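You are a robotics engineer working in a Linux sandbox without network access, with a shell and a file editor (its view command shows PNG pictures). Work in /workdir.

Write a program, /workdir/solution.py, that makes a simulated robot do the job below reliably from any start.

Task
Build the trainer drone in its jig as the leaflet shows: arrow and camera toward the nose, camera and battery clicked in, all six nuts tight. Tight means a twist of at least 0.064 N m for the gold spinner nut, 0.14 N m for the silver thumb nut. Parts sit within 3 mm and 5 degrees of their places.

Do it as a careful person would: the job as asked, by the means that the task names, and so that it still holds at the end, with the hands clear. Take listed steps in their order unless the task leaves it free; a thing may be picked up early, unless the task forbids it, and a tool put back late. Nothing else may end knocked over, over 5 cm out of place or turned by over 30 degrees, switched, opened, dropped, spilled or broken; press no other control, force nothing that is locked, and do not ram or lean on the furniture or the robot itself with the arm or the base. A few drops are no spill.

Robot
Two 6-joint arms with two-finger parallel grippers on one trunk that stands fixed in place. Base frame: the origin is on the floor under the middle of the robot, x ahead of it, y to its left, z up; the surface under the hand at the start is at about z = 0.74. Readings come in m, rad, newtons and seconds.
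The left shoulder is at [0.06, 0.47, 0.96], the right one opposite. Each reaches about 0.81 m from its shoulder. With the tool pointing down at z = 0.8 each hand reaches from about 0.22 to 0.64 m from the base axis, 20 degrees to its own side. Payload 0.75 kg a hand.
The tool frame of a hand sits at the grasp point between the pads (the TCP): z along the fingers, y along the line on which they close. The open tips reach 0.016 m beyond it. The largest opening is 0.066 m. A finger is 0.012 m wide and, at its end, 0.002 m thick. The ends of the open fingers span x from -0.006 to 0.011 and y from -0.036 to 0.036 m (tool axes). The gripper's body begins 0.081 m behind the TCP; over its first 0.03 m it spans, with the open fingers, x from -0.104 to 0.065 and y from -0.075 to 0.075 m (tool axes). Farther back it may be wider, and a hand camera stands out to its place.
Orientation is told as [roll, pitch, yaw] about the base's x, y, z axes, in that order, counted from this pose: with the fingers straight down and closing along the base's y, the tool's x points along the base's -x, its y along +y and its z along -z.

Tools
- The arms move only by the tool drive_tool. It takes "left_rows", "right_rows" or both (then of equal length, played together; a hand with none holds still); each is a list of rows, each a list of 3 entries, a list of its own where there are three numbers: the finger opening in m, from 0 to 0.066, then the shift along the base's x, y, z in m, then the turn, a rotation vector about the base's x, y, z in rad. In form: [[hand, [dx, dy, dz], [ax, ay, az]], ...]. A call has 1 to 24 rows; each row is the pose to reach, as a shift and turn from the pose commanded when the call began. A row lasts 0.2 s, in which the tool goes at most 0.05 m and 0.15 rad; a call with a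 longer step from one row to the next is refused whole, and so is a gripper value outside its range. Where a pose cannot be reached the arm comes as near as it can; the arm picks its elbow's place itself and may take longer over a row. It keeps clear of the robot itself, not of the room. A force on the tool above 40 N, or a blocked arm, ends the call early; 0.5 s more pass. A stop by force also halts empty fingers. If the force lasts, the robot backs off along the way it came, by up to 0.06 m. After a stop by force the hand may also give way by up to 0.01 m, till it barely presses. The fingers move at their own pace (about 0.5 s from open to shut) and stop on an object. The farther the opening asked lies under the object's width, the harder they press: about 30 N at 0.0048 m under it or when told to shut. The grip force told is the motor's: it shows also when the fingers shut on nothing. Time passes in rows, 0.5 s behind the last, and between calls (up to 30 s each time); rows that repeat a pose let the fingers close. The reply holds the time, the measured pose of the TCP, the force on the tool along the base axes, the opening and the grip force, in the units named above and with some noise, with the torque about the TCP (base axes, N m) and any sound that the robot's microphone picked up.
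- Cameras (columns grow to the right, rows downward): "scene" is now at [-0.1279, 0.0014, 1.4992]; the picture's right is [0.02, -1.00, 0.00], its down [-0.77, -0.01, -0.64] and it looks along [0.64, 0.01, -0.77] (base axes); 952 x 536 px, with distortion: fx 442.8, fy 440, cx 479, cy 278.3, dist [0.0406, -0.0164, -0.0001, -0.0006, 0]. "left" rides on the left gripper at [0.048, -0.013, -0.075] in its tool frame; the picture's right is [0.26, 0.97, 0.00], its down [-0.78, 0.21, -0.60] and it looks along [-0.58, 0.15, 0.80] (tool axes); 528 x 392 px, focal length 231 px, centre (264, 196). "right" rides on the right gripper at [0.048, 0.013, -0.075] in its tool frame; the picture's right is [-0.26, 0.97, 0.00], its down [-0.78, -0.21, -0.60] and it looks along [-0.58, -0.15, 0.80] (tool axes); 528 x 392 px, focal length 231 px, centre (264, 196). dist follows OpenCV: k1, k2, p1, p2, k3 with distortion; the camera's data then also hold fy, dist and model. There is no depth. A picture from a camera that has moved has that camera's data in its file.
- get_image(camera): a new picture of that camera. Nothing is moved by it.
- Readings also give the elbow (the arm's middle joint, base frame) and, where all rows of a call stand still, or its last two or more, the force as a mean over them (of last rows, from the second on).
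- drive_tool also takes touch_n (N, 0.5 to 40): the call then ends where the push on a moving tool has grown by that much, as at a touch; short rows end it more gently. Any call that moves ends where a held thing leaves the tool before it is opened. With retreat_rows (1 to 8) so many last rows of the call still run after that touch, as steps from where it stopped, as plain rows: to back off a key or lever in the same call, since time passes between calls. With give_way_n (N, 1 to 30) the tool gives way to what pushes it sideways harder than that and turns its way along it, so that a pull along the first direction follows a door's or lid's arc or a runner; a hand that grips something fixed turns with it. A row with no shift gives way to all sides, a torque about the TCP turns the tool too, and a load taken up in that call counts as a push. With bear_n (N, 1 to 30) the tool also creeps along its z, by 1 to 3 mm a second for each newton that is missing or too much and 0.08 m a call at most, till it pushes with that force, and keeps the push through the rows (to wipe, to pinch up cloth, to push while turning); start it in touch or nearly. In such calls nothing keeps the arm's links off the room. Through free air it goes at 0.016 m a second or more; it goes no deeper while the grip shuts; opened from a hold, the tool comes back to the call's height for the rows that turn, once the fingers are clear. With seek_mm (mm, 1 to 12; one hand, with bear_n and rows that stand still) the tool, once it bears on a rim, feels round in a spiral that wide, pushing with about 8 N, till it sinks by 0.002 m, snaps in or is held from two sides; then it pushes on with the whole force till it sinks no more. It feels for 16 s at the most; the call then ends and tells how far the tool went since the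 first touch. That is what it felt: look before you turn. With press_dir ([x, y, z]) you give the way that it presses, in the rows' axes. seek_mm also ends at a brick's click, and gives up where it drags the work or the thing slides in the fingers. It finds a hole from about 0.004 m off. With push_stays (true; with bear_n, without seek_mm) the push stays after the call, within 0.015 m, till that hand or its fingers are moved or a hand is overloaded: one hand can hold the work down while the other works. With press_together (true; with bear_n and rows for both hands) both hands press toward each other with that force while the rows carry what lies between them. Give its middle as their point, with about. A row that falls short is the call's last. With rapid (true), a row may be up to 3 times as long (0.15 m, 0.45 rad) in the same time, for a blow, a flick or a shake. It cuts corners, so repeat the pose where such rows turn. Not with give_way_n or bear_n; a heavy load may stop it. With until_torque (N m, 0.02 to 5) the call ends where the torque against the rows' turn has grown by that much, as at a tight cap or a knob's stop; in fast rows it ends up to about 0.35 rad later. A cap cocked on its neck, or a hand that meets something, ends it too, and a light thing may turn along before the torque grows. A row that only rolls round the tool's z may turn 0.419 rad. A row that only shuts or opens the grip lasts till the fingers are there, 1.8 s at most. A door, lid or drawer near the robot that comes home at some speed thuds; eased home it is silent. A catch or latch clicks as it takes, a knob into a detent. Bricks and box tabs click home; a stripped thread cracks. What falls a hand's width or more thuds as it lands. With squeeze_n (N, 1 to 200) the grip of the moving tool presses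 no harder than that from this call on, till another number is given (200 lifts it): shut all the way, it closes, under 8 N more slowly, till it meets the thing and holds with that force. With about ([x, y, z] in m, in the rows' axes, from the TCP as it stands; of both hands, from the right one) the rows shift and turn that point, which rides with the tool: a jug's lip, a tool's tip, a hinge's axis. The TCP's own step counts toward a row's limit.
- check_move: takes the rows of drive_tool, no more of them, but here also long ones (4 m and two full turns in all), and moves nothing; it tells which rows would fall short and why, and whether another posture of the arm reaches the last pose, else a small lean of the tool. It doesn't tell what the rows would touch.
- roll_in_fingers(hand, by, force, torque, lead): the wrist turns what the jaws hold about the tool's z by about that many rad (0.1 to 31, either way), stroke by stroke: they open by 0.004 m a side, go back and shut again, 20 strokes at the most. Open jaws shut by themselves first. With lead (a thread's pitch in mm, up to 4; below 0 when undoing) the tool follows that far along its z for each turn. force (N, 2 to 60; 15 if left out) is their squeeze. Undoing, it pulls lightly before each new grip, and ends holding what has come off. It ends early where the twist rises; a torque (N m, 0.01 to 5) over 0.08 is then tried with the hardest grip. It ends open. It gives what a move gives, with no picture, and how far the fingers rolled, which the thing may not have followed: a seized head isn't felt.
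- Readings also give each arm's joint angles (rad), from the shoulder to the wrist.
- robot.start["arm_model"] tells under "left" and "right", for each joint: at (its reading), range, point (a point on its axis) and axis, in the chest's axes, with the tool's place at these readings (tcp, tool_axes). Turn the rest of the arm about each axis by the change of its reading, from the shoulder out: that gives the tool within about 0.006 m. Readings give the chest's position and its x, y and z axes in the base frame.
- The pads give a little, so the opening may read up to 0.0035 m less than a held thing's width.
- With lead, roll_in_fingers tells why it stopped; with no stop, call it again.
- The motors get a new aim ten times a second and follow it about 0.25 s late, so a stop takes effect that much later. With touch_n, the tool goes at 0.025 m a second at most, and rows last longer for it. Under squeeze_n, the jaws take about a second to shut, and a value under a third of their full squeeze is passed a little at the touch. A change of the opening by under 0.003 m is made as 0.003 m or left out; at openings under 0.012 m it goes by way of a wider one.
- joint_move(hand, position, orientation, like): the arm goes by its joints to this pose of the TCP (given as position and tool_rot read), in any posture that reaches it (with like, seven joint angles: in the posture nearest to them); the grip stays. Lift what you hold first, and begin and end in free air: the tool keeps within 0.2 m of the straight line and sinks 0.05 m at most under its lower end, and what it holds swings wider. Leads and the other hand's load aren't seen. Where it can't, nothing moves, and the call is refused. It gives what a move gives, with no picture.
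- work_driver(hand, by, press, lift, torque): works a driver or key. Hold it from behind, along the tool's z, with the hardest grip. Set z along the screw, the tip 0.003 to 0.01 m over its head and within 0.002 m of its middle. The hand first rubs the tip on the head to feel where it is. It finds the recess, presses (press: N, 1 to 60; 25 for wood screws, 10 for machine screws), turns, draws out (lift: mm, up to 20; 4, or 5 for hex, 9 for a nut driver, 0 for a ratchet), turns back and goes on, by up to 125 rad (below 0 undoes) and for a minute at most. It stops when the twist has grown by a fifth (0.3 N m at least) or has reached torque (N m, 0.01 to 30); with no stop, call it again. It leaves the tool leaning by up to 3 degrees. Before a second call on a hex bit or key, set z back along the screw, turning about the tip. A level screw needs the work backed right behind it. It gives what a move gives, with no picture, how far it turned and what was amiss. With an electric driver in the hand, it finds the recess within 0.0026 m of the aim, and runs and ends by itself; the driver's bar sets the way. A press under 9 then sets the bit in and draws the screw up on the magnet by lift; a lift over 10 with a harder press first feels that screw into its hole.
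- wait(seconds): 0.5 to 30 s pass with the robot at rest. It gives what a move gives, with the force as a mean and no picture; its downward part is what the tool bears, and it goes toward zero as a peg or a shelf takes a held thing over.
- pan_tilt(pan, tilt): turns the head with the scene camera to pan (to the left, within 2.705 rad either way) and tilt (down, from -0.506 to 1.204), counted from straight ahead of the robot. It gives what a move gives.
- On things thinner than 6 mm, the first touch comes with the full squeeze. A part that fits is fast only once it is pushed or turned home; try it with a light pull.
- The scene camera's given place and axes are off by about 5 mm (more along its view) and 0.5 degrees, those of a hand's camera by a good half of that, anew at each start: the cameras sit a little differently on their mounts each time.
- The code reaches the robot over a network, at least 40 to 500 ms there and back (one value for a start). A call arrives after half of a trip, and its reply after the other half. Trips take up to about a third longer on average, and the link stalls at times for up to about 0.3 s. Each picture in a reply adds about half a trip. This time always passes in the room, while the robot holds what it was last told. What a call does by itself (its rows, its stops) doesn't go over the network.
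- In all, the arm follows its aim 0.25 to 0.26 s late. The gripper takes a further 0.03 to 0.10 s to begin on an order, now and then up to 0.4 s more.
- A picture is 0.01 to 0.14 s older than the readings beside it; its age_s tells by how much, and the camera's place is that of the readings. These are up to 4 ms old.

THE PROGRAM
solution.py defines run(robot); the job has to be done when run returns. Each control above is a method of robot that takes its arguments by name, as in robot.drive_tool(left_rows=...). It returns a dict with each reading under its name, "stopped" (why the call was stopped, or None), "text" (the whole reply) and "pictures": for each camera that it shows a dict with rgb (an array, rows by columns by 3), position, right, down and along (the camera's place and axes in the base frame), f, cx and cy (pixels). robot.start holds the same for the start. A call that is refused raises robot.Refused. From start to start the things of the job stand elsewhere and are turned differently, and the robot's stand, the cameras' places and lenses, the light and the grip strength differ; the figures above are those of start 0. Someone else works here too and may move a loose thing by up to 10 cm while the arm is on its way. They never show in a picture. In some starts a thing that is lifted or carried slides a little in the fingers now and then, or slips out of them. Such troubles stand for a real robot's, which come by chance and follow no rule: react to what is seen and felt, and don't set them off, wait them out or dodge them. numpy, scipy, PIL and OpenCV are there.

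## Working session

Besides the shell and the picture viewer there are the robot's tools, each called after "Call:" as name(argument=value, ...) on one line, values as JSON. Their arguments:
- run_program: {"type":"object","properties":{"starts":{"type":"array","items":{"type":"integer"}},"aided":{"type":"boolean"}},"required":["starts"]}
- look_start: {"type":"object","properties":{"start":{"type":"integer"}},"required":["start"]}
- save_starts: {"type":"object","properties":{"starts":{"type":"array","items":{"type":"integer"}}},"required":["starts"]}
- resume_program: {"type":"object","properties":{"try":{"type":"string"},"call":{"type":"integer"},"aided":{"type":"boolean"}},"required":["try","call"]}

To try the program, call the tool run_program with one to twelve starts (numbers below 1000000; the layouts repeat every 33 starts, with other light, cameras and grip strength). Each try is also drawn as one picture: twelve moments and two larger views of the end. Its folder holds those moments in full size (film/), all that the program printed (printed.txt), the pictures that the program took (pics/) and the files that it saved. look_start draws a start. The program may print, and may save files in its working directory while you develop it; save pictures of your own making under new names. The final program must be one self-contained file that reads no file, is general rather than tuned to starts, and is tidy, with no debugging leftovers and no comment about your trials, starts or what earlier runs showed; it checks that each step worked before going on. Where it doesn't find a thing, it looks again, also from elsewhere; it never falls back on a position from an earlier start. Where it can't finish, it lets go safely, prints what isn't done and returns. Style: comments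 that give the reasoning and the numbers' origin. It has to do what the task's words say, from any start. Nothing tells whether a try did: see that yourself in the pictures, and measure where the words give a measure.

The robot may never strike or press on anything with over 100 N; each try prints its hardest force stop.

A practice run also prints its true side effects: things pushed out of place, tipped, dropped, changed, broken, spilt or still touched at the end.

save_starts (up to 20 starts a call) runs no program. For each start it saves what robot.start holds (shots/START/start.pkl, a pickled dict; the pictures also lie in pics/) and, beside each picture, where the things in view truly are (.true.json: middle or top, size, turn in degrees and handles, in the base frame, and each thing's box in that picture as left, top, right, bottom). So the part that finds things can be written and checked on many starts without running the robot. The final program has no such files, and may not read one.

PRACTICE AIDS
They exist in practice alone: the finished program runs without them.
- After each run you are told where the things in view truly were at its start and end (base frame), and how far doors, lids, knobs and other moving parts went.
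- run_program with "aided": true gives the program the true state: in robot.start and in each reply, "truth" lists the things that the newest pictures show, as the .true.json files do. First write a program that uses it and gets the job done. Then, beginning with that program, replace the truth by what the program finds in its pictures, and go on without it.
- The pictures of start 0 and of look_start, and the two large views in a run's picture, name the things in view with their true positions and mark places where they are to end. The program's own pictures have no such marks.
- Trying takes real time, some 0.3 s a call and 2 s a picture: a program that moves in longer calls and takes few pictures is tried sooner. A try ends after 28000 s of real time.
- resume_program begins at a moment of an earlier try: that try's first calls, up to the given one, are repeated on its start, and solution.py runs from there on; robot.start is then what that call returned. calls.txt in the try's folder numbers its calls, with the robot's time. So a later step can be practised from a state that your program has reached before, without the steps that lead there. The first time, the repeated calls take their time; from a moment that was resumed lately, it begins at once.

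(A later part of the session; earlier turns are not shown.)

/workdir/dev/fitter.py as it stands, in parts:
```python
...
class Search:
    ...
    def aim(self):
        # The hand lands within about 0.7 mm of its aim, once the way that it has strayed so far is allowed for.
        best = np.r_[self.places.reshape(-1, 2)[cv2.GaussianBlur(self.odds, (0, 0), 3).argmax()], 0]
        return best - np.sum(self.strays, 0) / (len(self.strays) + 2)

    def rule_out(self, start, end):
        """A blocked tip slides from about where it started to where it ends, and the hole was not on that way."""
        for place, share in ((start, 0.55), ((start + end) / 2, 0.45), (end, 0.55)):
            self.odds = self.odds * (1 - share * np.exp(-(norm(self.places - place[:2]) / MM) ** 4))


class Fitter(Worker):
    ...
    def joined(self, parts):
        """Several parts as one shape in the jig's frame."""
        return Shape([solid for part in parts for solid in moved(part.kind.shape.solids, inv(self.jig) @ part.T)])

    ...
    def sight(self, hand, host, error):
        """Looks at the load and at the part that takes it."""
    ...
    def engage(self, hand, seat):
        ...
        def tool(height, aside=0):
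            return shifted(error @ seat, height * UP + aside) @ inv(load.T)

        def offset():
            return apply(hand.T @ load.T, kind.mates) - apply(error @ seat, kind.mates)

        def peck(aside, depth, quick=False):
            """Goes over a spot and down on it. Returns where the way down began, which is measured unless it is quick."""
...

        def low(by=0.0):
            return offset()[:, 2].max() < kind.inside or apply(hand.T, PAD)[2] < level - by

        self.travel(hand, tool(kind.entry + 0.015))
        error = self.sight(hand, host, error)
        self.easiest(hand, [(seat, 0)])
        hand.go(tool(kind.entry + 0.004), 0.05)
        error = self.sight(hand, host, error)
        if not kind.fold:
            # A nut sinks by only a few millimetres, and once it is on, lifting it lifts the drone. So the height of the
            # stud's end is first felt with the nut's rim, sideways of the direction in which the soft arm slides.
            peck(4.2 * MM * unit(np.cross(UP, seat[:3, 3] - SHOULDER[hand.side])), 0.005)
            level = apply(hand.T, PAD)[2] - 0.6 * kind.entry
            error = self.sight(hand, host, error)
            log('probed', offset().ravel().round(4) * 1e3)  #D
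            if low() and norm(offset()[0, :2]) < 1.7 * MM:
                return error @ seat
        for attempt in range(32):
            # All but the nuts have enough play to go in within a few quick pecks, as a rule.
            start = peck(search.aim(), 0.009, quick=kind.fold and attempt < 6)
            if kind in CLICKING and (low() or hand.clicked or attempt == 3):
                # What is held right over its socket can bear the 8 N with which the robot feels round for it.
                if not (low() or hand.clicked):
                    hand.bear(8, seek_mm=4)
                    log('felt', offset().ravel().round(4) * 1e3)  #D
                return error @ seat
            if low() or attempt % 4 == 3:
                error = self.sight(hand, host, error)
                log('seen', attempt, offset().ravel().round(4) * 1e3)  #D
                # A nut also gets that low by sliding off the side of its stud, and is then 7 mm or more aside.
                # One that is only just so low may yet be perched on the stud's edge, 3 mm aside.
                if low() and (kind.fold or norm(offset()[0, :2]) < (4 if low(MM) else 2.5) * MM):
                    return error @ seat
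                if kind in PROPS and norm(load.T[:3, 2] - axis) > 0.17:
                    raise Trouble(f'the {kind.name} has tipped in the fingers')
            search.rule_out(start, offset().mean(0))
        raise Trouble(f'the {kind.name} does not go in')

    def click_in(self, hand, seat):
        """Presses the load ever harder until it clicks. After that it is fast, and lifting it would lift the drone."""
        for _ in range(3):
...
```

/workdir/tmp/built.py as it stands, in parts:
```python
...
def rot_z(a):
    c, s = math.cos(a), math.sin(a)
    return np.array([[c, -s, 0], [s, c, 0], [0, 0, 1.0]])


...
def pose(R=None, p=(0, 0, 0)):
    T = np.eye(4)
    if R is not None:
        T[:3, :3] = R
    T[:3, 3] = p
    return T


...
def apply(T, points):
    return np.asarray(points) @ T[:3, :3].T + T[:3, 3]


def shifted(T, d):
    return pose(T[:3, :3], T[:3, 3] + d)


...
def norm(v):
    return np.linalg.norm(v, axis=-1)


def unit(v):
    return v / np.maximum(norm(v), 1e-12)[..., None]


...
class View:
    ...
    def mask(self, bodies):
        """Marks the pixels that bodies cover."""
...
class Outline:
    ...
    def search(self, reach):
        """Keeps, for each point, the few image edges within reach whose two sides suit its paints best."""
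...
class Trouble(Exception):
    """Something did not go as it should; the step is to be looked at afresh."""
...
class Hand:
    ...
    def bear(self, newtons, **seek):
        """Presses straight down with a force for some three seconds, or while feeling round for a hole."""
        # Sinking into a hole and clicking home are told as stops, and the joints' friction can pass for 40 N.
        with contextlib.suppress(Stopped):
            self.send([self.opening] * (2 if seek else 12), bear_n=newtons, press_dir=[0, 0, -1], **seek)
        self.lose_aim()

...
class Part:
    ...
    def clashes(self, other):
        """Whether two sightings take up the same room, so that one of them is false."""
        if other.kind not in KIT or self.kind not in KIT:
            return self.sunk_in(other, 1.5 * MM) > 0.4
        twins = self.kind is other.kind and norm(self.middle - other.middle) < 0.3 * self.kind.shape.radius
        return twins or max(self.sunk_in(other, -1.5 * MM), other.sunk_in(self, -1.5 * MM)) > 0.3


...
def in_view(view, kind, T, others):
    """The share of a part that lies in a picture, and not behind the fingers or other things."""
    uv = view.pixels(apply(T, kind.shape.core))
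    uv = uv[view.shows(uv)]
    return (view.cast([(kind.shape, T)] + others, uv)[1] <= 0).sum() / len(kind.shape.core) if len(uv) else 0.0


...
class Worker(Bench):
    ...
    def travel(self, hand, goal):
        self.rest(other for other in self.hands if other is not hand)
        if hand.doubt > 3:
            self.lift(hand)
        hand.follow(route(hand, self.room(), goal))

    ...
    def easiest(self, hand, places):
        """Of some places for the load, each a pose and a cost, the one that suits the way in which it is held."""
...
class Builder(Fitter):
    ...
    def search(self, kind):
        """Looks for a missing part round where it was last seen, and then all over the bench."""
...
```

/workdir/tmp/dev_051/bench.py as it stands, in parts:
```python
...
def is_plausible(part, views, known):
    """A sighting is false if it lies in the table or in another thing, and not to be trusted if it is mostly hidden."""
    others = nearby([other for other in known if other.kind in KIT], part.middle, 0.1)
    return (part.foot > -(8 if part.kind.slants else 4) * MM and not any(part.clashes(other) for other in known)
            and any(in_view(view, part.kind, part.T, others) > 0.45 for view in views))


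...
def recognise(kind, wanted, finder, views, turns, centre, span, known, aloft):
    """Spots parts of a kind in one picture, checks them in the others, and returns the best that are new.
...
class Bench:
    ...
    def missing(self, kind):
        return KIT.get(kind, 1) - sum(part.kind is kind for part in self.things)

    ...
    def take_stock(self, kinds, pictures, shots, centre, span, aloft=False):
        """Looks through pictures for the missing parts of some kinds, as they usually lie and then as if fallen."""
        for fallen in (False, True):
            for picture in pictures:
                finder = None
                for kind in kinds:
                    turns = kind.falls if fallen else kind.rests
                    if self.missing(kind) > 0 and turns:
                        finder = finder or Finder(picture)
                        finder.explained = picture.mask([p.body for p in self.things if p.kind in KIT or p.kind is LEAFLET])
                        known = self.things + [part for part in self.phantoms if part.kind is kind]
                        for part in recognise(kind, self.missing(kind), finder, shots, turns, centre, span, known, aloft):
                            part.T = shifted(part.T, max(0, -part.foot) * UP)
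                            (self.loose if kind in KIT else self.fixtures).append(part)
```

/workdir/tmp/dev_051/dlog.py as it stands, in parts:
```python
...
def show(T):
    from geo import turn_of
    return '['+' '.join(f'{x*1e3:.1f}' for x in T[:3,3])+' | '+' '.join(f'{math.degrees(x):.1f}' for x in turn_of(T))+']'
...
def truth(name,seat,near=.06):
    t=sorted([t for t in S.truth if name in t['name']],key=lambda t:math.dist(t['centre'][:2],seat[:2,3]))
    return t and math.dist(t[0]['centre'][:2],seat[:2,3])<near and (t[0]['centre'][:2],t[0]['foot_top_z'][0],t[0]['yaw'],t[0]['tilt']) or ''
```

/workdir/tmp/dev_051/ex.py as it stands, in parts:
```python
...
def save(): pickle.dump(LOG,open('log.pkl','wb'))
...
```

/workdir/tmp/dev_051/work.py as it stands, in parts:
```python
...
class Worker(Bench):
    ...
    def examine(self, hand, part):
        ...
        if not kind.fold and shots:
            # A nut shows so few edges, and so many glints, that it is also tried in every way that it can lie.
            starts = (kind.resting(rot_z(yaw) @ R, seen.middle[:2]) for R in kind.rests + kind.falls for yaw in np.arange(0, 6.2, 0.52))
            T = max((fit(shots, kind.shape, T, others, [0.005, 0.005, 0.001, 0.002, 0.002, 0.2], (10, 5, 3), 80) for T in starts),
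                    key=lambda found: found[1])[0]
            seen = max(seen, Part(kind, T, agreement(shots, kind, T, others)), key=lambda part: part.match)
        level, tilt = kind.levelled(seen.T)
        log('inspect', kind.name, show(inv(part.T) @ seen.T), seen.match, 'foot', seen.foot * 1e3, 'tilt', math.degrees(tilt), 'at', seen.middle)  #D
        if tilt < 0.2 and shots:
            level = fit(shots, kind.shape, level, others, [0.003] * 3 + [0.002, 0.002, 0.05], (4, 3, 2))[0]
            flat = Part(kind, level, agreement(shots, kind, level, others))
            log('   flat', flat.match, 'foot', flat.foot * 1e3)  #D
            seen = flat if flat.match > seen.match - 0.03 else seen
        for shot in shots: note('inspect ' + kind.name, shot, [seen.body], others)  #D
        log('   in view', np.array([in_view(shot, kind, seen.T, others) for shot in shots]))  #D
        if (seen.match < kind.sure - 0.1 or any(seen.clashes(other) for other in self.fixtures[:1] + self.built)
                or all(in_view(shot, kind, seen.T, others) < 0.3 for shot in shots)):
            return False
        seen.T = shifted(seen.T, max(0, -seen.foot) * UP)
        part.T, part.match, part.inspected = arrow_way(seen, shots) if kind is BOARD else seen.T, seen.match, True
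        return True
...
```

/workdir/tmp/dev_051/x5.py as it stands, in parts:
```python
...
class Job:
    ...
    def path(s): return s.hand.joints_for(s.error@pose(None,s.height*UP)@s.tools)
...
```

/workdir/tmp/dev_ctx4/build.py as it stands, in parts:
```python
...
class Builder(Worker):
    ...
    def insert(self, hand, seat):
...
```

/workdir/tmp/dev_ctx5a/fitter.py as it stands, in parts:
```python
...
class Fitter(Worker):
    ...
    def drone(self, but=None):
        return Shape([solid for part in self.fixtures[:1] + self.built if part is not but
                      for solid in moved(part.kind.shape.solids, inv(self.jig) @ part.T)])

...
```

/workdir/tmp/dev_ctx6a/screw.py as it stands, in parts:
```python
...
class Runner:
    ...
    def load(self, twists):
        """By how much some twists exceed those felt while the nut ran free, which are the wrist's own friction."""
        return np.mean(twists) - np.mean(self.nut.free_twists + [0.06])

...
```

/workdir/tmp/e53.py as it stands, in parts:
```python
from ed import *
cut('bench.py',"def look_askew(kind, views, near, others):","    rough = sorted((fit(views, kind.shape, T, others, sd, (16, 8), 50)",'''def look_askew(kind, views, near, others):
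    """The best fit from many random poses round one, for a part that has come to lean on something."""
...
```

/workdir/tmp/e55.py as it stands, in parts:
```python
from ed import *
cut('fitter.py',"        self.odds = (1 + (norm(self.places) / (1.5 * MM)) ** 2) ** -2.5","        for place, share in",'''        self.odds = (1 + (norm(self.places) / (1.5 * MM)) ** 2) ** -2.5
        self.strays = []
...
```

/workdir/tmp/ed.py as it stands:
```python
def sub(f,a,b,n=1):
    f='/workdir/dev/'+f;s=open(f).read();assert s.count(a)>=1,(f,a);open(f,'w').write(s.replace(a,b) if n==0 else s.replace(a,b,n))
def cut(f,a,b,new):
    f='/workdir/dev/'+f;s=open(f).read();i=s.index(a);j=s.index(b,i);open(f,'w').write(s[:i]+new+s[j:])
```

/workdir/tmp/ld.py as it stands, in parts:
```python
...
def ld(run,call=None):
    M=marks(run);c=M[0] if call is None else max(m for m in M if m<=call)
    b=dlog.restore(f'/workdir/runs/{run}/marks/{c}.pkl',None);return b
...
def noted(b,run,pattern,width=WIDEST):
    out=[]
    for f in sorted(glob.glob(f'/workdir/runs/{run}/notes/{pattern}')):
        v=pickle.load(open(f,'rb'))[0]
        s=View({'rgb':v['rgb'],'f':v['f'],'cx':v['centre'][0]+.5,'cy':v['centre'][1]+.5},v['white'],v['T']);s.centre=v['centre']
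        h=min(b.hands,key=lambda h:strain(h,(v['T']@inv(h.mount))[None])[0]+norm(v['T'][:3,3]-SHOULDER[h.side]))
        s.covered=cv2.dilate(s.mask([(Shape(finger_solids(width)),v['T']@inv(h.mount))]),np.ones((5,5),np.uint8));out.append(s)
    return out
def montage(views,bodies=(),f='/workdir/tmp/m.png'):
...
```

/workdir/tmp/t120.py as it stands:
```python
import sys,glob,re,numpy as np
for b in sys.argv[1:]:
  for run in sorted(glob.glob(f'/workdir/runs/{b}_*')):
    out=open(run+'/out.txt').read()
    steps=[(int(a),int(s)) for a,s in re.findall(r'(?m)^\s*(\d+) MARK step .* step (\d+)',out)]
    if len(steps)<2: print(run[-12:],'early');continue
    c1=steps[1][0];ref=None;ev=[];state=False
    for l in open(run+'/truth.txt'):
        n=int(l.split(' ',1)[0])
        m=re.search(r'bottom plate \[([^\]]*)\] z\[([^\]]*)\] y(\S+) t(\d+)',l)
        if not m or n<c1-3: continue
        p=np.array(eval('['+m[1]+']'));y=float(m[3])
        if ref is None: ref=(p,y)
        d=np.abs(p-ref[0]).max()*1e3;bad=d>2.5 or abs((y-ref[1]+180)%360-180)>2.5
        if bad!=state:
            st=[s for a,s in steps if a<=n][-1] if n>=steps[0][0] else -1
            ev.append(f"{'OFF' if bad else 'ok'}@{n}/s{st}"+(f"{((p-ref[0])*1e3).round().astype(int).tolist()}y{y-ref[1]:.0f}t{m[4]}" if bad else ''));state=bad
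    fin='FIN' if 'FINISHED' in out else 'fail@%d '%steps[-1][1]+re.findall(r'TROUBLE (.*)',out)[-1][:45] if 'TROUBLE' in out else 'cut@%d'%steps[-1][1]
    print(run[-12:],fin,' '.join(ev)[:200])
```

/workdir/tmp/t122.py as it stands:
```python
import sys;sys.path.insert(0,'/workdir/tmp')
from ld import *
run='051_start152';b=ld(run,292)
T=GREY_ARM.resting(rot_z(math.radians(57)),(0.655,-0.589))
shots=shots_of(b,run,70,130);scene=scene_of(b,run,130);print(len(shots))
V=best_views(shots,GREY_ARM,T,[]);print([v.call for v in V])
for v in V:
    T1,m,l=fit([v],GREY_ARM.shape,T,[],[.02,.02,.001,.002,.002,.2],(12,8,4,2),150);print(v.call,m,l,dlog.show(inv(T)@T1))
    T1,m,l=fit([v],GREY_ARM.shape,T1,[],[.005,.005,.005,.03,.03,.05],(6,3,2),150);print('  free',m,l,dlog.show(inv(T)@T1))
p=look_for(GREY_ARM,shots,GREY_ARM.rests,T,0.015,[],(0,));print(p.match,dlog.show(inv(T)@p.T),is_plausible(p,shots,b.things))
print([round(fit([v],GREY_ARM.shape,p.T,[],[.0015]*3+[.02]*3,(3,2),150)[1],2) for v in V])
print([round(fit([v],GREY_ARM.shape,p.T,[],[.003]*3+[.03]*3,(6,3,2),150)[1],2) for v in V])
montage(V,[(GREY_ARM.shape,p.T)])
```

View /workdir/tmp/m.png

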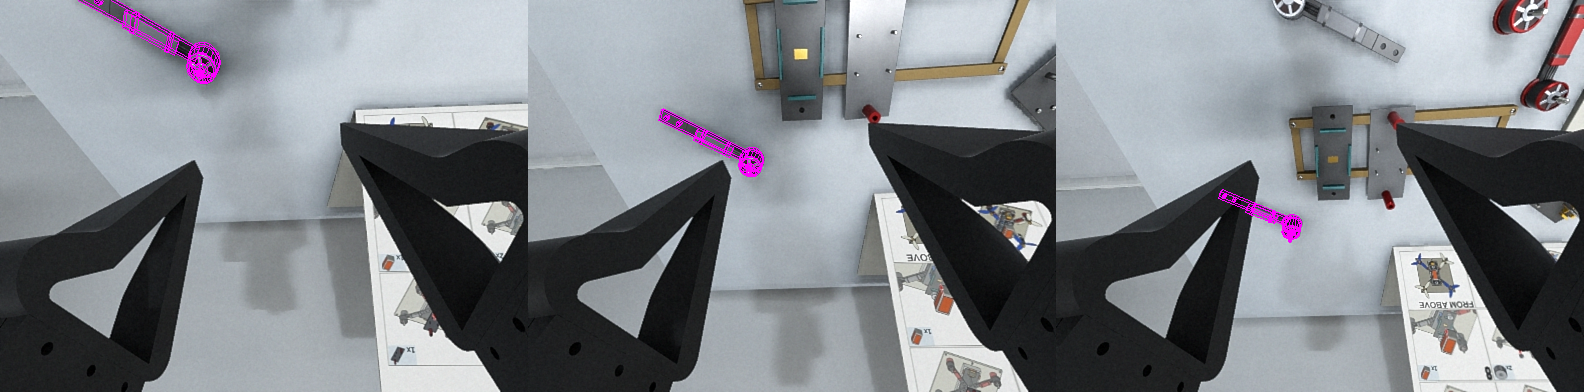

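```bash
cd /workdir/tmp; cat >> t122.py <<'EOF'
print(p.foot,[o.kind.name for o in b.things if p.clashes(o)],[round(in_view(v,GREY_ARM,p.T,[]),2) for v in V],FLAT)
for h in b.hands: print(h.side,h.errors)
EOF
python t122.py | tail -3; grep "^ *[0-9]* inspect" ../runs/051_start152/out.txt | cut -c1-150 | head; cat ../runs/051_start1*/out.txt | grep " inspect " | sed 's/.* foot \([-0-9.]*\) .*/\1/' | sort -n | awk '{a[NR]=$1} END{print a[1],a[2],a[3],a[5],a[10],a[int(NR/2)],NR}'
```

```text
-0.004567599350058127 ['thumb nut'] [np.float64(0.95), np.float64(1.0), np.float64(0.83)] [0.01  0.01  0.002 0.015 0.015 0.2  ]
left [-0.001 -0.    -0.005  0.05  -0.023 -0.006  0.    -0.     0.     0.     0.001  0.    -0.001 -0.004  0.   ]
right [ 0.016  0.002  0.005 -0.086  0.012 -0.046 -0.     0.001  0.     0.001 -0.001  0.001 -0.    -0.002 -0.   ]
 244 inspect bottom plate [0.1 0.1 -2.0 | 0.3 0.4 0.0] 0.70 foot -1.25 tilt 5.30 at [ 0.64  -0.196  0.771]
 272 inspect grey motor arm [0.0 -0.3 -3.6 | -0.0 -0.6 0.2] 0.72 foot -2.29 tilt 0.30 at [ 0.432 -0.476  0.758]
 431 inspect grey motor arm [35.0 -3.2 -46.3 | -9.1 -21.3 -0.2] 0.30 foot 3.09 tilt 2.00 at [ 0.585 -0.05   0.757]
 700 inspect grey motor arm [37.3 0.8 -36.5 | -4.2 -23.3 -8.9] 0.20 foot -4.77 tilt 13.08 at [ 0.584 -0.048  0.755]
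 839 inspect grey motor arm [137.7 14.7 11.1 | -11.2 43.2 174.1] 0.46 foot 19.14 tilt 9.69 at [ 0.552 -0.055  0.785]
 843 inspect grey motor arm [40.8 -8.9 -54.6 | -8.0 -29.1 2.4] 0.25 foot 2.79 tilt 4.58 at [ 0.584 -0.051  0.754]
1047 inspect grey motor arm [-0.6 -6.0 3.8 | -4.5 2.0 3.7] 0.22 foot 8.50 tilt 16.51 at [ 0.488 -0.127  0.769]
-6.41 -5.81 -5.04 -4.62 -3.48 -0.11 419
```

```bash
cd /workdir/tmp; cat > e1.py <<'EOF'
from ed import *
sub('bench.py','''    return (part.foot > -(8 if part.kind.slants else 4) * MM and''','''    return (part.foot > -(8 if part.kind.shape.radius > 0.03 else 4.5) * MM and''')
sub('bench.py','''                        finder.explained = picture.mask([p.body for p in self.things if p.kind in KIT or p.kind is LEAFLET])
                        known = self.things + [part for part in self.phantoms if part.kind is kind]
                        for part in recognise(kind, self.missing(kind), finder, shots, turns, centre, span, known, aloft):
                            part.T = shifted(part.T, max(0, -part.foot) * UP)
''','''                        # A piece of a missing part may have passed for a small one: a motor for a nut.
                        doubtful = [p for p in self.loose if not p.inspected and p.kind.shape.radius < 0.5 * kind.shape.radius]
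                        known = [p for p in self.things if p not in doubtful]
                        finder.explained = picture.mask([p.body for p in known if p.kind in KIT or p.kind is LEAFLET])
                        known += [p for p in self.phantoms if p.kind is kind]
                        for part in recognise(kind, self.missing(kind), finder, shots, turns, centre, span, known, aloft):
                            part.T = shifted(part.T, max(0, -part.foot) * UP)
                            self.loose = [p for p in self.loose if p not in doubtful or not part.clashes(p)]
''')
sub('work.py','''        if tilt < 0.2 and shots:
''','''        # A nut's glints let it pass for a tilted one, though it rolls off whatever it could lean on.
        if tilt < (0.2 if kind.fold else 0.8) and shots:
''')
sub('work.py','''flat if flat.match > seen.match - 0.03 else seen''','''flat if flat.match > seen.match - (0.03 if kind.fold else 0.1) else seen''')
EOF
cat ed.py; python e1.py; python - <<'EOF'
import sys;sys.path.insert(0,'/workdir/dev')
from build import *
for k in KIT: print(k.name, round(k.shape.radius,3))
EOF
python t100.py 2>&1 | tail -32 | cut -c1-220
```

```text
def sub(f,a,b,n=1):
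    f='/workdir/dev/'+f;s=open(f).read();assert s.count(a)>=1,(f,a);open(f,'w').write(s.replace(a,b) if n==0 else s.replace(a,b,n))
def cut(f,a,b,new):
    f='/workdir/dev/'+f;s=open(f).read();i=s.index(a);j=s.index(b,i);open(f,'w').write(s[:i]+new+s[j:])
bottom plate 0.085
clamp plate 0.067
battery plate 0.067
blue propeller 0.064
white propeller 0.064
battery 0.042
red motor arm 0.069
grey motor arm 0.069
autopilot board 0.028
camera 0.022
spinner nut 0.012
thumb nut 0.012
```

```bash
cd /workdir/tmp; for r in 146 150 155; do grep " inspect spinner" -A1 ../runs/051_start$r/out.txt | grep -v "^--" | cut -c1-130 | awk -v r=$r '/inspect/{t=$0; sub(/.*tilt /,"",t); if (t+0>8) {print r,$0; getline; print r,$0}}'; done; cat ../runs/0{49,51}_start1*/out.txt | grep " inspect spinner\| inspect thumb" | sed 's/.*| [-0-9. ]*\] \([0-9.]*\) foot \([-0-9.]*\) tilt \([0-9.]*\).*/\3/' | sort -n | awk '{a[NR]=$1} END{print NR,a[int(NR*.5)],a[int(NR*.75)],a[int(NR*.9)],a[int(NR*.95)],a[NR]}'
```

```text
146 1246 inspect spinner nut [-2.8 -4.9 0.1 | -14.0 5.8 6.3] 0.70 foot -4.62 tilt 14.29 at [0.502 0.129 0.745]
146 1246    in view [1. 1.]
146 1310 inspect spinner nut [1.0 -2.5 0.4 | -11.9 -4.0 2.9] 0.69 foot 5.22 tilt 10.86 at [0.58  0.01  0.754]
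146 1310    flat 0.67 foot 7.53
146 1394 inspect spinner nut [1.2 -0.9 0.3 | -4.8 -5.0 1.4] 0.70 foot 4.91 tilt 10.47 at [0.581 0.01  0.754]
146 1394    flat 0.66 foot 7.29
146 1398 inspect spinner nut [0.1 0.0 -0.1 | -2.1 -1.8 6.4] 0.70 foot 5.03 tilt 12.42 at [0.581 0.01  0.754]
146 1398    in view [1. 1.]
146 1408 inspect spinner nut [0.1 -0.0 0.0 | 1.3 0.3 0.0] 0.70 foot 5.01 tilt 11.11 at [0.581 0.01  0.754]
146 1408    flat 0.67 foot 7.46
146 1418 inspect spinner nut [0.7 -2.0 0.1 | -9.3 -2.5 -1.9] 0.71 foot 5.61 tilt 8.97 at [0.581 0.01  0.754]
146 1418    flat 0.67 foot 7.62
146 1428 inspect spinner nut [0.1 -0.6 0.0 | -1.1 -0.3 -2.9] 0.69 foot 5.02 tilt 10.03 at [0.581 0.01  0.754]
146 1428    flat 0.66 foot 7.38
146 1438 inspect spinner nut [0.1 -0.5 -0.1 | -0.4 -0.0 0.4] 0.70 foot 4.55 tilt 10.44 at [0.581 0.01  0.753]
146 1438    flat 0.66 foot 6.84
146 1448 inspect spinner nut [0.0 0.2 0.0 | -2.0 -0.7 -0.1] 0.72 foot 4.77 tilt 12.43 at [0.581 0.01  0.754]
146 1448    in view [1. 1.]
146 1458 inspect spinner nut [0.0 0.3 -0.1 | 0.1 -0.7 -0.1] 0.71 foot 5.07 tilt 12.25 at [0.581 0.01  0.754]
146 1458    in view [1. 1.]
146 1468 inspect spinner nut [0.1 -0.0 0.2 | 1.4 -0.0 1.6] 0.68 foot 5.07 tilt 10.89 at [0.581 0.01  0.754]
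146 1468    flat 0.65 foot 7.51
146 1528 inspect spinner nut [0.1 -0.5 0.0 | -2.8 -1.7 -0.4] 0.68 foot 5.54 tilt 9.32 at [0.58  0.01  0.754]
146 1528    flat 0.65 foot 7.69
146 1538 inspect spinner nut [0.2 -0.0 -0.1 | -0.6 0.2 -0.1] 0.69 foot 5.51 tilt 9.90 at [0.581 0.01  0.754]
146 1538    flat 0.65 foot 7.82
146 1548 inspect spinner nut [-0.1 0.0 -0.1 | 0.9 -0.2 -1.7] 0.70 foot 5.46 tilt 8.97 at [0.58  0.01  0.754]
146 1548    flat 0.66 foot 7.58
150 1255 inspect spinner nut [0.5 -2.8 0.9 | -14.9 -1.8 6.5] 0.66 foot -2.52 tilt 14.87 at [0.319 0.31  0.747]
150 1255    in view [1. 1.]
150 1303 inspect spinner nut [1.0 -1.8 4.9 | -9.4 2.5 1.8] 0.74 foot -1.67 tilt 9.57 at [0.64  0.122 0.747]
150 1303    flat 0.72 foot -3.26
150 1333 inspect spinner nut [-0.2 -3.4 1.8 | -9.3 3.4 1.0] 0.73 foot -3.25 tilt 9.68 at [0.641 0.121 0.745]
150 1333    flat 0.71 foot -5.01
150 1353 inspect spinner nut [0.1 -2.8 2.5 | -7.8 3.2 2.4] 0.74 foot -2.63 tilt 8.19 at [0.64  0.121 0.746]
150 1353    flat 0.73 foot -3.64
150 1363 inspect spinner nut [-0.1 -2.7 1.8 | -8.6 3.7 -0.2] 0.71 foot -2.65 tilt 9.06 at [0.64  0.121 0.746]
150 1363    flat 0.70 foot -3.92
150 1373 inspect spinner nut [-0.5 -3.5 1.7 | -9.0 3.0 1.1] 0.75 foot -3.44 tilt 9.33 at [0.641 0.121 0.745]
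150 1373    flat 0.72 foot -4.83
150 1383 inspect spinner nut [-0.2 -3.9 1.8 | -9.6 3.1 -0.8] 0.76 foot -3.78 tilt 9.96 at [0.641 0.121 0.745]
150 1383    flat 0.74 foot -5.79
150 1393 inspect spinner nut [0.3 -2.7 4.0 | -9.7 3.5 1.2] 0.73 foot -2.51 tilt 10.13 at [0.64  0.122 0.746]
150 1393    flat 0.69 foot -4.10
150 1403 inspect spinner nut [-0.2 -2.7 -1.2 | 1.3 -1.6 1.0] 0.72 foot -2.85 tilt 8.53 at [0.641 0.121 0.745]
150 1403    flat 0.71 foot -4.35
150 1413 inspect spinner nut [-0.8 -4.1 1.4 | -9.3 4.4 -5.8] 0.74 foot -4.20 tilt 9.76 at [0.641 0.12  0.744]
150 1413    flat 0.70 foot -6.00
150 1423 inspect spinner nut [0.2 -2.9 0.8 | -0.9 -2.4 0.8] 0.73 foot -2.64 tilt 10.44 at [0.641 0.121 0.746]
150 1423    flat 0.71 foot -4.31
150 1433 inspect spinner nut [0.6 -2.1 2.7 | -8.8 3.1 -9.8] 0.72 foot -1.99 tilt 8.84 at [0.64  0.122 0.746]
150 1433    flat 0.69 foot -3.40
150 1443 inspect spinner nut [0.1 -2.3 0.1 | -2.8 -0.2 -2.1] 0.73 foot -2.13 tilt 11.63 at [0.64  0.122 0.747]
150 1443    in view [0. 1.]
150 1453 inspect spinner nut [0.2 -1.7 0.4 | -0.5 0.7 0.2] 0.72 foot -1.57 tilt 12.01 at [0.64  0.123 0.747]
150 1453    in view [0. 1.]
150 1463 inspect spinner nut [0.2 -1.9 -1.2 | 1.3 -1.0 0.8] 0.72 foot -2.17 tilt 10.80 at [0.64  0.122 0.746]
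150 1463    flat 0.71 foot -3.92
150 1473 inspect spinner nut [0.7 -3.4 1.8 | -9.1 0.4 1.8] 0.73 foot -3.39 tilt 9.03 at [0.641 0.121 0.745]
150 1473    flat 0.71 foot -4.47
150 1483 inspect spinner nut [0.6 -1.9 3.1 | -12.1 2.0 -0.7] 0.73 foot -1.80 tilt 11.92 at [0.64  0.122 0.747]
150 1483    in view [0. 1.]
150 1493 inspect spinner nut [0.1 -2.1 -1.3 | 1.3 -1.4 -2.0] 0.73 foot -2.36 tilt 10.70 at [0.641 0.121 0.746]
150 1493    flat 0.69 foot -3.89
150 1503 inspect spinner nut [0.5 -2.2 0.3 | -0.1 1.3 -0.5] 0.74 foot -2.13 tilt 10.66 at [0.64  0.122 0.746]
150 1503    flat 0.72 foot -4.03
150 1513 inspect spinner nut [0.8 -1.8 3.1 | -9.3 -0.7 -5.1] 0.74 foot -1.71 tilt 9.32 at [0.64  0.122 0.747]
150 1513    flat 0.70 foot -3.33
150 1523 inspect spinner nut [0.3 -2.6 -1.5 | 0.4 -0.5 -1.4] 0.73 foot -2.88 tilt 9.07 at [0.641 0.121 0.745]
150 1523    flat 0.73 foot -4.41
155 1168 inspect spinner nut [-0.2 -2.8 0.2 | -10.2 2.8 1.5] 0.71 foot -2.70 tilt 10.22 at [0.369 0.22  0.746]
155 1168    flat 0.72 foot -0.45
155 1460 inspect spinner nut [-3.3 -3.1 0.0 | -11.3 -4.7 -9.3] 0.70 foot -2.85 tilt 11.58 at [ 0.378 -0.093  0.746]
155 1460    in view [1. 1.]
334 2.51 7.73 11.61 14.72 43.80
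```

```bash
cd /workdir/tmp; cat > e2.py <<'EOF'
from ed import *
cut('fitter.py','''        def low(by=0.0):''','''        raise Trouble(f'the {kind.name} does not go in')''','''        def low(by=0.0):
            return offset()[:, 2].max() < kind.inside if kind.fold else apply(hand.T, PAD)[2] < level - by

        def make_sure_of_hold():
            if kind.fold and norm(load.T[:3, 2] - axis) > 0.17:
                raise Trouble(f'the {kind.name} has tipped in the fingers')
            self.easiest(hand, [(seat, 0)])

        self.travel(hand, tool(kind.entry + 0.015))
        error = self.sight(hand, host, error)
        axis = load.T[:3, 2]
        make_sure_of_hold()
        hand.go(tool(kind.entry + 0.004), 0.05)
        error = self.sight(hand, host, error)
        # A nut sinks by only a few millimetres, and once it is on, lifting it lifts the drone. So the height of the
        # stud's end is first felt with the nut's rim, sideways of the direction in which the soft arm slides.
        for aside in () if kind.fold else (4.2, -3.6):
            peck(aside * MM * unit(np.cross(UP, seat[:3, 3] - SHOULDER[hand.side])), 0.005)
            level = max(level, apply(hand.T, PAD)[2] - 0.6 * kind.entry)
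            error = self.sight(hand, host, error)
            log('probed', offset().ravel().round(4) * 1e3)  #D
            if offset()[0, 2] > kind.inside:
                break
            if norm(offset()[0, :2]) < 1.7 * MM:
                return error @ seat
        for attempt in range(32):
            # All but the nuts have enough play to go in within a few quick pecks, as a rule.
            start = peck(search.aim(), 0.009, quick=kind.fold and attempt < 6)
            level = max(level, apply(hand.T, PAD)[2] - 0.6 * kind.entry)
            if kind in CLICKING and (low() or hand.clicked or attempt == 3):
                # What is held right over its socket can bear the 8 N with which the robot feels round for it.
                if not (low() or hand.clicked):
                    hand.bear(8, seek_mm=4)
                    log('felt', offset().ravel().round(4) * 1e3)  #D
                return error @ seat
            if low() or attempt % 4 == 3:
                error = self.sight(hand, host, error)
                log('seen', attempt, offset().ravel().round(4) * 1e3)  #D
                # A nut also gets that low by sliding off the side of its stud, and is then 7 mm or more aside.
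                # One that is only just so low may yet be perched on the stud's edge, 3 mm aside.
                if low() and (kind.fold or norm(offset()[0, :2]) < (4 if low(MM) else 2.5) * MM):
                    return error @ seat
                make_sure_of_hold()
            search.rule_out(start, offset().mean(0))
''')
EOF
python e2.py; cd ..; grep -h "probed" -B3 runs/0{49,51}_start1*/out.txt | grep probed | awk '{gsub(/[\[\]]/," "); print $3,$4,$5, sqrt($3*$3+$4*$4)}' | sort -k3 -n | head -30 | awk '{printf "(z%.1f r%.1f) ",$3,$4}'; grep -h probed runs/0{49,51}_start1*/out.txt | wc -l
```

```text
(z-3.2 r5.1) (z0.1 r6.8) (z0.4 r2.3) (z1.1 r5.0) (z1.6 r4.1) (z1.6 r4.8) (z2.1 r3.7) (z2.1 r3.8) (z2.2 r2.0) (z2.2 r3.7) (z2.4 r4.3) (z2.5 r4.8) (z2.6 r3.7) (z2.6 r4.8) (z2.6 r4.4) (z2.6 r5.1) (z2.8 r4.1) (z2.9 r4.9) (z3.0 r2.9) (z3.0 r4.6) (z3.0 r4.8) (z3.0 r5.2) (z3.1 r4.5) (z3.1 r3.8) (z3.1 r4.8) (z3.1 r5.9) (z3.1 r5.5) (z3.1 r5.6) (z3.2 r3.5) (z3.2 r4.4) 116
```

```bash
cd /workdir/tmp; cat > e3.py <<'EOF'
from ed import *
cut('fitter.py','''        def make_sure_of_hold():''','''        self.travel(hand, tool(kind.entry + 0.015))''','')
sub('fitter.py','''        axis = load.T[:3, 2]
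        make_sure_of_hold()
''','''        self.easiest(hand, [(seat, 0)])
''')
sub('fitter.py','''                make_sure_of_hold()
''','''                if kind.fold and norm(load.T[:3, 2] - axis) > 0.17:
                    raise Trouble(f'the {kind.name} has tipped in the fingers')
                self.easiest(hand, [(seat, 0)])
''')
EOF
python e3.py; cd ..; grep -n "TROUBLE\|^ *[0-9]* move\|in hand\|slid\|host\|STOP" runs/051_start147/out.txt | sed -n 1,45p | cut -c1-170
```

```text
7: 112 move bottom plate right 1.20 True [506.3 52.1 764.0 | 0.0 0.0 -0.2] hold [-52.   0.  36.] lean 35.62
14: 121 in hand [-0.7 0.1 -0.3 | 0.2 -0.5 0.1] 0.74 3.50
15: 121    slid [-0.6 0.2 -0.4 | 0.3 -0.5 0.2] 0.74
16: 121    slid [-0.6 0.2 -0.4 | 0.3 -0.5 0.1] 0.74
17: 121    slid [-0.6 0.2 -0.4 | 0.3 -0.6 0.1] 0.74
19: 124 in hand [-2.2 -0.1 2.0 | 0.4 -0.9 -0.2] 0.74 3.50
21: 124 host [-0.0 -0.0 -0.0 | 0.0 0.0 0.0] 0.64 1059.52
22: 126 in hand [-1.4 0.4 0.6 | 0.2 -1.4 -0.7] 0.58 3.50
23: 126    slid [-1.2 0.4 0.6 | 0.3 -1.7 -0.6] 0.58
24: 126    slid [-2.2 0.4 1.3 | 0.9 -0.6 -0.1] 0.73
26: 126 host [0.0 -0.0 0.0 | -0.0 0.0 0.0] 0.63 1037.29
28: 128 in hand [-0.1 0.0 0.0 | 0.1 0.0 0.1] 0.72 3.50
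30: 128 host [-0.0 0.0 -0.0 | -0.0 0.0 -0.0] 0.60 1384.29
39: 141 move grey motor arm right 2.15 False [370.0 -74.6 740.0 | 0.0 0.0 90.0] hold [62.   0.   6.5] lean 0.09
45: 149 in hand [-1.1 0.0 0.4 | 0.1 0.1 -0.3] 0.58 13.30
46: 149    slid [-1.2 0.0 0.3 | 0.2 0.4 -0.3] 0.61
47: 149    slid [-0.0 0.0 0.0 | 0.1 0.0 -0.0] 0.61
48: 149    slid [-0.0 0.0 0.0 | 0.1 -0.1 -0.1] 0.61
50: 153 in hand [-0.0 -0.1 0.2 | -0.2 0.0 0.2] 0.62 13.30
55: 163 move grey motor arm left 1.67 True [506.1 53.0 766.4 | -0.1 -0.0 44.5] hold [123.5   0.   15. ] lean 18.06
61: 170 in hand [0.2 -0.3 -0.3 | 0.1 -0.2 -0.2] 0.70 26.50
62: 170    slid [0.3 -0.3 -0.5 | 0.2 -0.1 -0.2] 0.70
63: 170    slid [0.2 -0.3 -0.5 | 0.1 -0.6 -0.3] 0.70
64: 170    slid [0.3 -0.3 -0.7 | 0.2 -0.4 -0.2] 0.71
66: 174 in hand [0.2 -0.2 -0.4 | 0.2 -0.2 -0.2] 0.69 26.50
68: 174 host [-0.4 -0.5 -0.2 | 0.1 0.1 0.2] 0.71 1046.61
69: 176 in hand [0.2 -0.2 -0.5 | 0.2 -0.2 -0.2] 0.69 26.50
71: 176 host [-0.4 -0.5 -0.2 | 0.1 0.1 0.2] 0.71 834.57
73: 178 in hand [0.1 -0.5 -0.7 | -0.3 1.0 1.1] 0.64 26.50
74: 178    slid [0.6 -0.3 -1.0 | -1.5 2.4 0.6] 0.70
76: 178 host [-0.3 -0.3 -0.2 | 0.0 0.0 -0.0] 0.72 661.60
80: 181 in hand [-0.4 -0.1 0.3 | -0.7 1.2 1.3] 0.59 26.50
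81: 181    slid [0.4 0.2 0.0 | -1.8 4.5 1.5] 0.70
83: 181 host [-0.1 -0.2 -0.1 | 0.0 0.0 0.0] 0.73 704.91
86: 183 in hand [-0.5 -0.2 0.4 | -0.1 1.7 1.1] 0.57 26.90
87: 183    slid [0.2 0.0 0.1 | -1.3 4.2 1.5] 0.68
89: 183 host [-0.0 -0.1 -0.1 | -0.0 -0.0 0.0] 0.72 654.91
93: 186 in hand [-0.3 -0.1 -0.4 | -0.2 2.3 1.1] 0.53 26.90
94: 186    slid [0.4 0.0 0.0 | -0.9 6.2 2.1] 0.64
96: 186 host [-0.0 -0.0 -0.0 | -0.0 -0.0 -0.1] 0.71 551.42
98: 187 STOP drive_tool stopped in row 8 (left hand): the force on the tool passed its limit at 40 N (the readings are from after the stop); the commanded pose is now the
99: 187 TROUBLE the left hand was stopped: stopped in row 8 (left hand): the force on the tool passed its limit at 40 N (the readings are from after the stop); the comman
101: 189 STOP drive_tool stopped in row 6 (left hand): the force on the tool passed its limit at 40 N (the readings are from after the stop); the commanded pose is now th
102: 189 TROUBLE the left hand was stopped: stopped in row 6 (left hand): the force on the tool passed its limit at 40 N (the readings are from after the stop); the comma
104: 195 in hand [-0.9 0.5 -0.5 | -0.5 -0.8 -0.9] 0.26 26.50
```

```bash
cd /workdir/tmp; python t120.py 051 | cut -c1-260; for r in 042 049; do python t120.py $r | grep -v FIN | cut -c1-200; done; for r in 051_start156 051_start147 049_start1{33,34,35,36,37,38,39,40,41,42,43,44} 042_start1{21,22,31}; do echo $r $(ls ../runs/$r/notes 2>/dev/null | grep search | cut -c1-4 | uniq | head -6); done
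```

```text
051_start145 FIN 
051_start146 fail@16 no hand gets at the spinner nut  
051_start147 fail@5 the clamp plate does not sit right  OFF@189/s1[-3, 6, 13]y9t10
051_start148 FIN 
051_start149 FIN 
051_start150 fail@16 no hand gets at the spinner nut  
051_start151 FIN 
051_start152 fail@2 the grey motor arm is nowhere to be seen  
051_start153 FIN 
051_start154 FIN OFF@953/s10[2, -1, 3]y-1t2 ok@954/s10
051_start155 FIN 
051_start156 fail@9 the thumb nut does not go in  OFF@462/s9[4, 0, 3]y1t2
042_start122 fail@10 the thumb nut is not where it should be  OFF@926/s10[0, 6, 4]y5t2
042_start127 fail@17 the spinner nut is not down on its seat  
042_start130 fail@10 no hand gets at the spinner nut  
042_start131 fail@9 the thumb nut does not go in  OFF@544/s9[6, 4, 6]y-17t0
049_start136 fail@10 the thumb nut is nowhere to be seen  
049_start138 fail@15 the blue propeller is nowhere to be seen  
049_start139 fail@16 no hand can turn the spinner nut  
049_start144 fail@15 the blue propeller is nowhere to be seen  
051_start156 0482 0708 0834 1085 1314 1340
051_start147 0671
049_start133
049_start134
049_start135
049_start136 0777 0865 1127 1150 1174 1197
049_start137
049_start138 1019 1271 1311
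049_start139
049_start140
049_start141
049_start142
049_start143 1058
049_start144 0994 1075
042_start121
042_start122 0759 0944 1024 1123 1203 1283
042_start131 0575 0655 0735 0757 0837 0850
```

```bash
cd /workdir/tmp; cat > t123.py <<'EOF'
import sys,time;sys.path.insert(0,'/workdir/tmp')
from ld import *
def frame_move(b,shots):
    frame=b.joined(p for p in b.built if p.kind.host and p.kind not in NUTS)
    pivot=np.array([0,0,DECK*MM])
    ms=[]
    for shot in shots:
        T,m,l=fit([shot],JIG.shape,b.jig,[(frame,b.jig)],[2*MM]*3+[.005]*3,(6,3,2),400,pivot=pivot)
        shot.T=b.jig@inv(T)@shot.T;ms.append(round(m,2))
    others=[(JIG.shape,b.jig)]
    t=time.time()
    T0,m0,_=fit(shots,frame,b.jig,others,[MM]*3+[.01]*3,(3,2),300,pivot=pivot)
    sd=[.008,.008,.003,.04,.04,.1]
    starts=[b.jig@pose(rot_z(yaw),(x*MM,y*MM,2*MM)) for x in(-12,0,12) for y in(-12,0,12) for yaw in(-.3,-.15,0,.15,.3)]
    rough=sorted((fit(shots,frame,T,others,sd,(10,5),80,pivot=pivot) for T in starts),key=lambda f:-f[1])
    T1,m1,_=max((fit(shots,frame,T,others,sd,(5,3,2),300,pivot=pivot) for T,_,_ in rough[:4]),key=lambda f:f[1])
    ends=np.array([(-88,0,DECK),(64,0,DECK)])*MM
    print(ms,'nominal',round(m0,2),dlog.show(inv(b.jig)@T0),'free',round(m1,2),dlog.show(inv(b.jig@pose(None,pivot))@T1@pose(None,pivot)),'off',(norm(apply(T1,ends)-apply(b.jig,ends))*1e3).round(1),round(time.time()-t,1),'s')
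    return frame,T1
if __name__=='__main__':
  for run,c in [('051_start156',482),('051_start156',1085),('042_start122',759),('042_start122',944),('042_start131',575),('042_start131',757),('051_start147',671),('049_start136',777),('049_start138',1019),('049_start143',1058),('049_start144',994)]:
    try: b=ld(run,c)
    except Exception as e: print(run,e);continue
    shots=noted(b,run,f'{c:04d}_*search*')
    print(run,c,len(b.built),len(shots),end=' ')
    frame,T=frame_move(b,shots[::2])
EOF
python t123.py
```

```text
051_start156 482 9 3 [np.float64(0.5), np.float64(0.6)] nominal 0.24 [0.0 0.2 -0.0 | 0.5 -0.7 -0.1] free 0.44 [13.2 0.6 6.4 | 1.1 0.8 -0.0] off [15.2 14.3] 1.0 s
051_start156 1085 9 3 [np.float64(0.47), np.float64(0.58)] nominal 0.21 [0.3 -0.4 -0.4 | 0.4 0.3 0.2] free 0.31 [1.8 15.1 7.4 | -2.8 1.1 -9.4] off [30.9  8.1] 0.8 s
042_start122 759 9 3 [np.float64(0.7), np.float64(0.72)] nominal 0.6 [0.5 -0.7 1.3 | -0.8 -0.3 -0.1] free 0.63 [-1.0 0.3 3.7 | -2.2 -0.2 -0.9] off [3.9 4.1] 0.7 s
042_start122 944 10 3 [np.float64(0.54), np.float64(0.42)] nominal 0.12 [-0.7 0.1 0.5 | 0.3 0.3 -0.1] free 0.12 [-8.7 -14.1 2.4 | -1.5 -1.4 -7.3] off [ 8.4 24.4] 1.2 s
042_start131 575 9 3 [np.float64(0.46), np.float64(0.53)] nominal 0.17 [0.5 -0.3 -0.9 | -0.3 -0.6 -0.3] free 0.23 [14.1 13.1 -0.6 | 1.5 -0.5 -17.3] off [43.3 12.7] 1.0 s
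042_start131 757 9 3 [np.float64(0.46), np.float64(0.55)] nominal 0.16 [0.4 -0.1 0.4 | -0.2 -0.4 -0.3] free 0.18 [1.9 -11.3 5.8 | 1.1 -0.9 -17.8] off [17.3 31.6] 0.9 s
051_start147 671 2 3 [np.float64(0.48), np.float64(0.55)] nominal 0.32 [0.0 2.2 -1.5 | 0.6 -0.5 -0.5] free 0.5 [1.4 4.4 -4.1 | -0.3 -1.7 -1.2] off [9.2 4. ] 0.9 s
049_start136 777 10 3 [np.float64(0.66), np.float64(0.63)] nominal 0.52 [-2.3 -0.1 2.1 | 0.9 0.8 -0.1] free 0.53 [-2.0 -0.5 2.1 | 0.8 0.9 -0.2] off [4.1 2.4] 1.1 s
049_start138 1019 12 3 [np.float64(0.61), np.float64(0.71)] nominal 0.59 [0.4 -1.2 -0.8 | 0.7 -0.6 0.9] free 0.59 [-0.1 -1.3 -0.4 | 0.9 -0.7 1.0] off [3.2 0.4] 0.8 s
049_start143 1058 11 3 [np.float64(0.69), np.float64(0.64)] nominal 0.56 [-0.2 0.4 -0.6 | 0.1 -0.1 0.3] free 0.56 [-0.4 0.3 -0.7 | -0.0 -0.1 0.3] off [0.9 1. ] 0.9 s
049_start144 994 14 3 [np.float64(0.61), np.float64(0.55)] nominal 0.38 [-0.5 -0.7 0.6 | 0.2 0.3 0.2] free 0.39 [-0.5 -0.8 0.6 | 0.2 0.4 0.2] off [1.8 0.8] 1.0 s
```

```bash
cd /workdir/tmp; sed -i 's/for x in(-12,0,12) for y in(-12,0,12) for yaw in(-.3,-.15,0,.15,.3)/for x in(-20,-10,0,10,20) for y in(-20,-10,0,10,20) for yaw in np.arange(-.48,.49,.12)/; s/y\*MM,2\*MM/y*MM,5*MM/' t123.py; cat > t124.py <<'EOF'
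from t123 import *
ims=[]
for run,c in [('051_start156',1085),('042_start122',944),('042_start131',575)]:
    b=ld(run,c);shots=noted(b,run,f'{c:04d}_*search*')[::2];frame,T=frame_move(b,shots)
    tr=[l for l in open(f'/workdir/runs/{run}/truth.txt') if 'bottom' in l and int(l.split()[0])<=c][-1]
    print([t for t in tr.split(';') if 'bottom' in t or 'battery plate' in t], dlog.show(b.jig))
    montage(shots,[(b.joined([p for p in b.built if p.kind in(BOTTOM,TRAY)]),T)],'/workdir/tmp/m.png');ims.append(np.array(Image.open('/workdir/tmp/m.png'))[:260])
Image.fromarray(np.vstack(ims)).save('/workdir/tmp/m.png')
EOF
python t124.py
```

```text
[np.float64(0.47), np.float64(0.58)] nominal 0.21 [0.3 -0.4 -0.4 | 0.4 0.3 0.2] free 0.36 [22.6 16.7 -0.2 | -1.6 -1.9 -4.6] off [33.1 25.3] 3.0 s
['1085 bottom plate [0.528, 0.001, 0.795] z[0.764, 0.827] y-87.0 t3', ' battery plate [0.539, 0.001, 0.818] z[0.811, 0.824] y93.0 t1'] [496.4 -3.1 740.0 | 0.0 0.0 -0.3]
[np.float64(0.54), np.float64(0.42)] nominal 0.12 [-0.7 0.1 0.5 | 0.3 0.3 -0.1] free 0.14 [17.7 -11.4 8.8 | -2.2 -1.8 20.1] off [48.1 20.3] 4.1 s
['944 bottom plate [0.523, 0.188, 0.794] z[0.762, 0.826] y-40.0 t8', ' battery plate [0.53, 0.2, 0.812] z[0.801, 0.823] y140.0 t8'] [501.7 147.6 740.0 | 0.0 0.0 -0.4]
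[np.float64(0.46), np.float64(0.53)] nominal 0.17 [0.5 -0.3 -0.9 | -0.3 -0.6 -0.3] free 0.23 [12.0 16.7 9.4 | 1.3 1.0 -24.1] off [57.3 14. ] 3.9 s
['575 bottom plate [0.531, -0.089, 0.795] z[0.764, 0.827] y-104.0 t3', ' battery plate [0.542, -0.093, 0.819] z[0.813, 0.826] y76.0 t2'] [503.2 -98.1 740.0 | 0.0 0.0 0.5]
```

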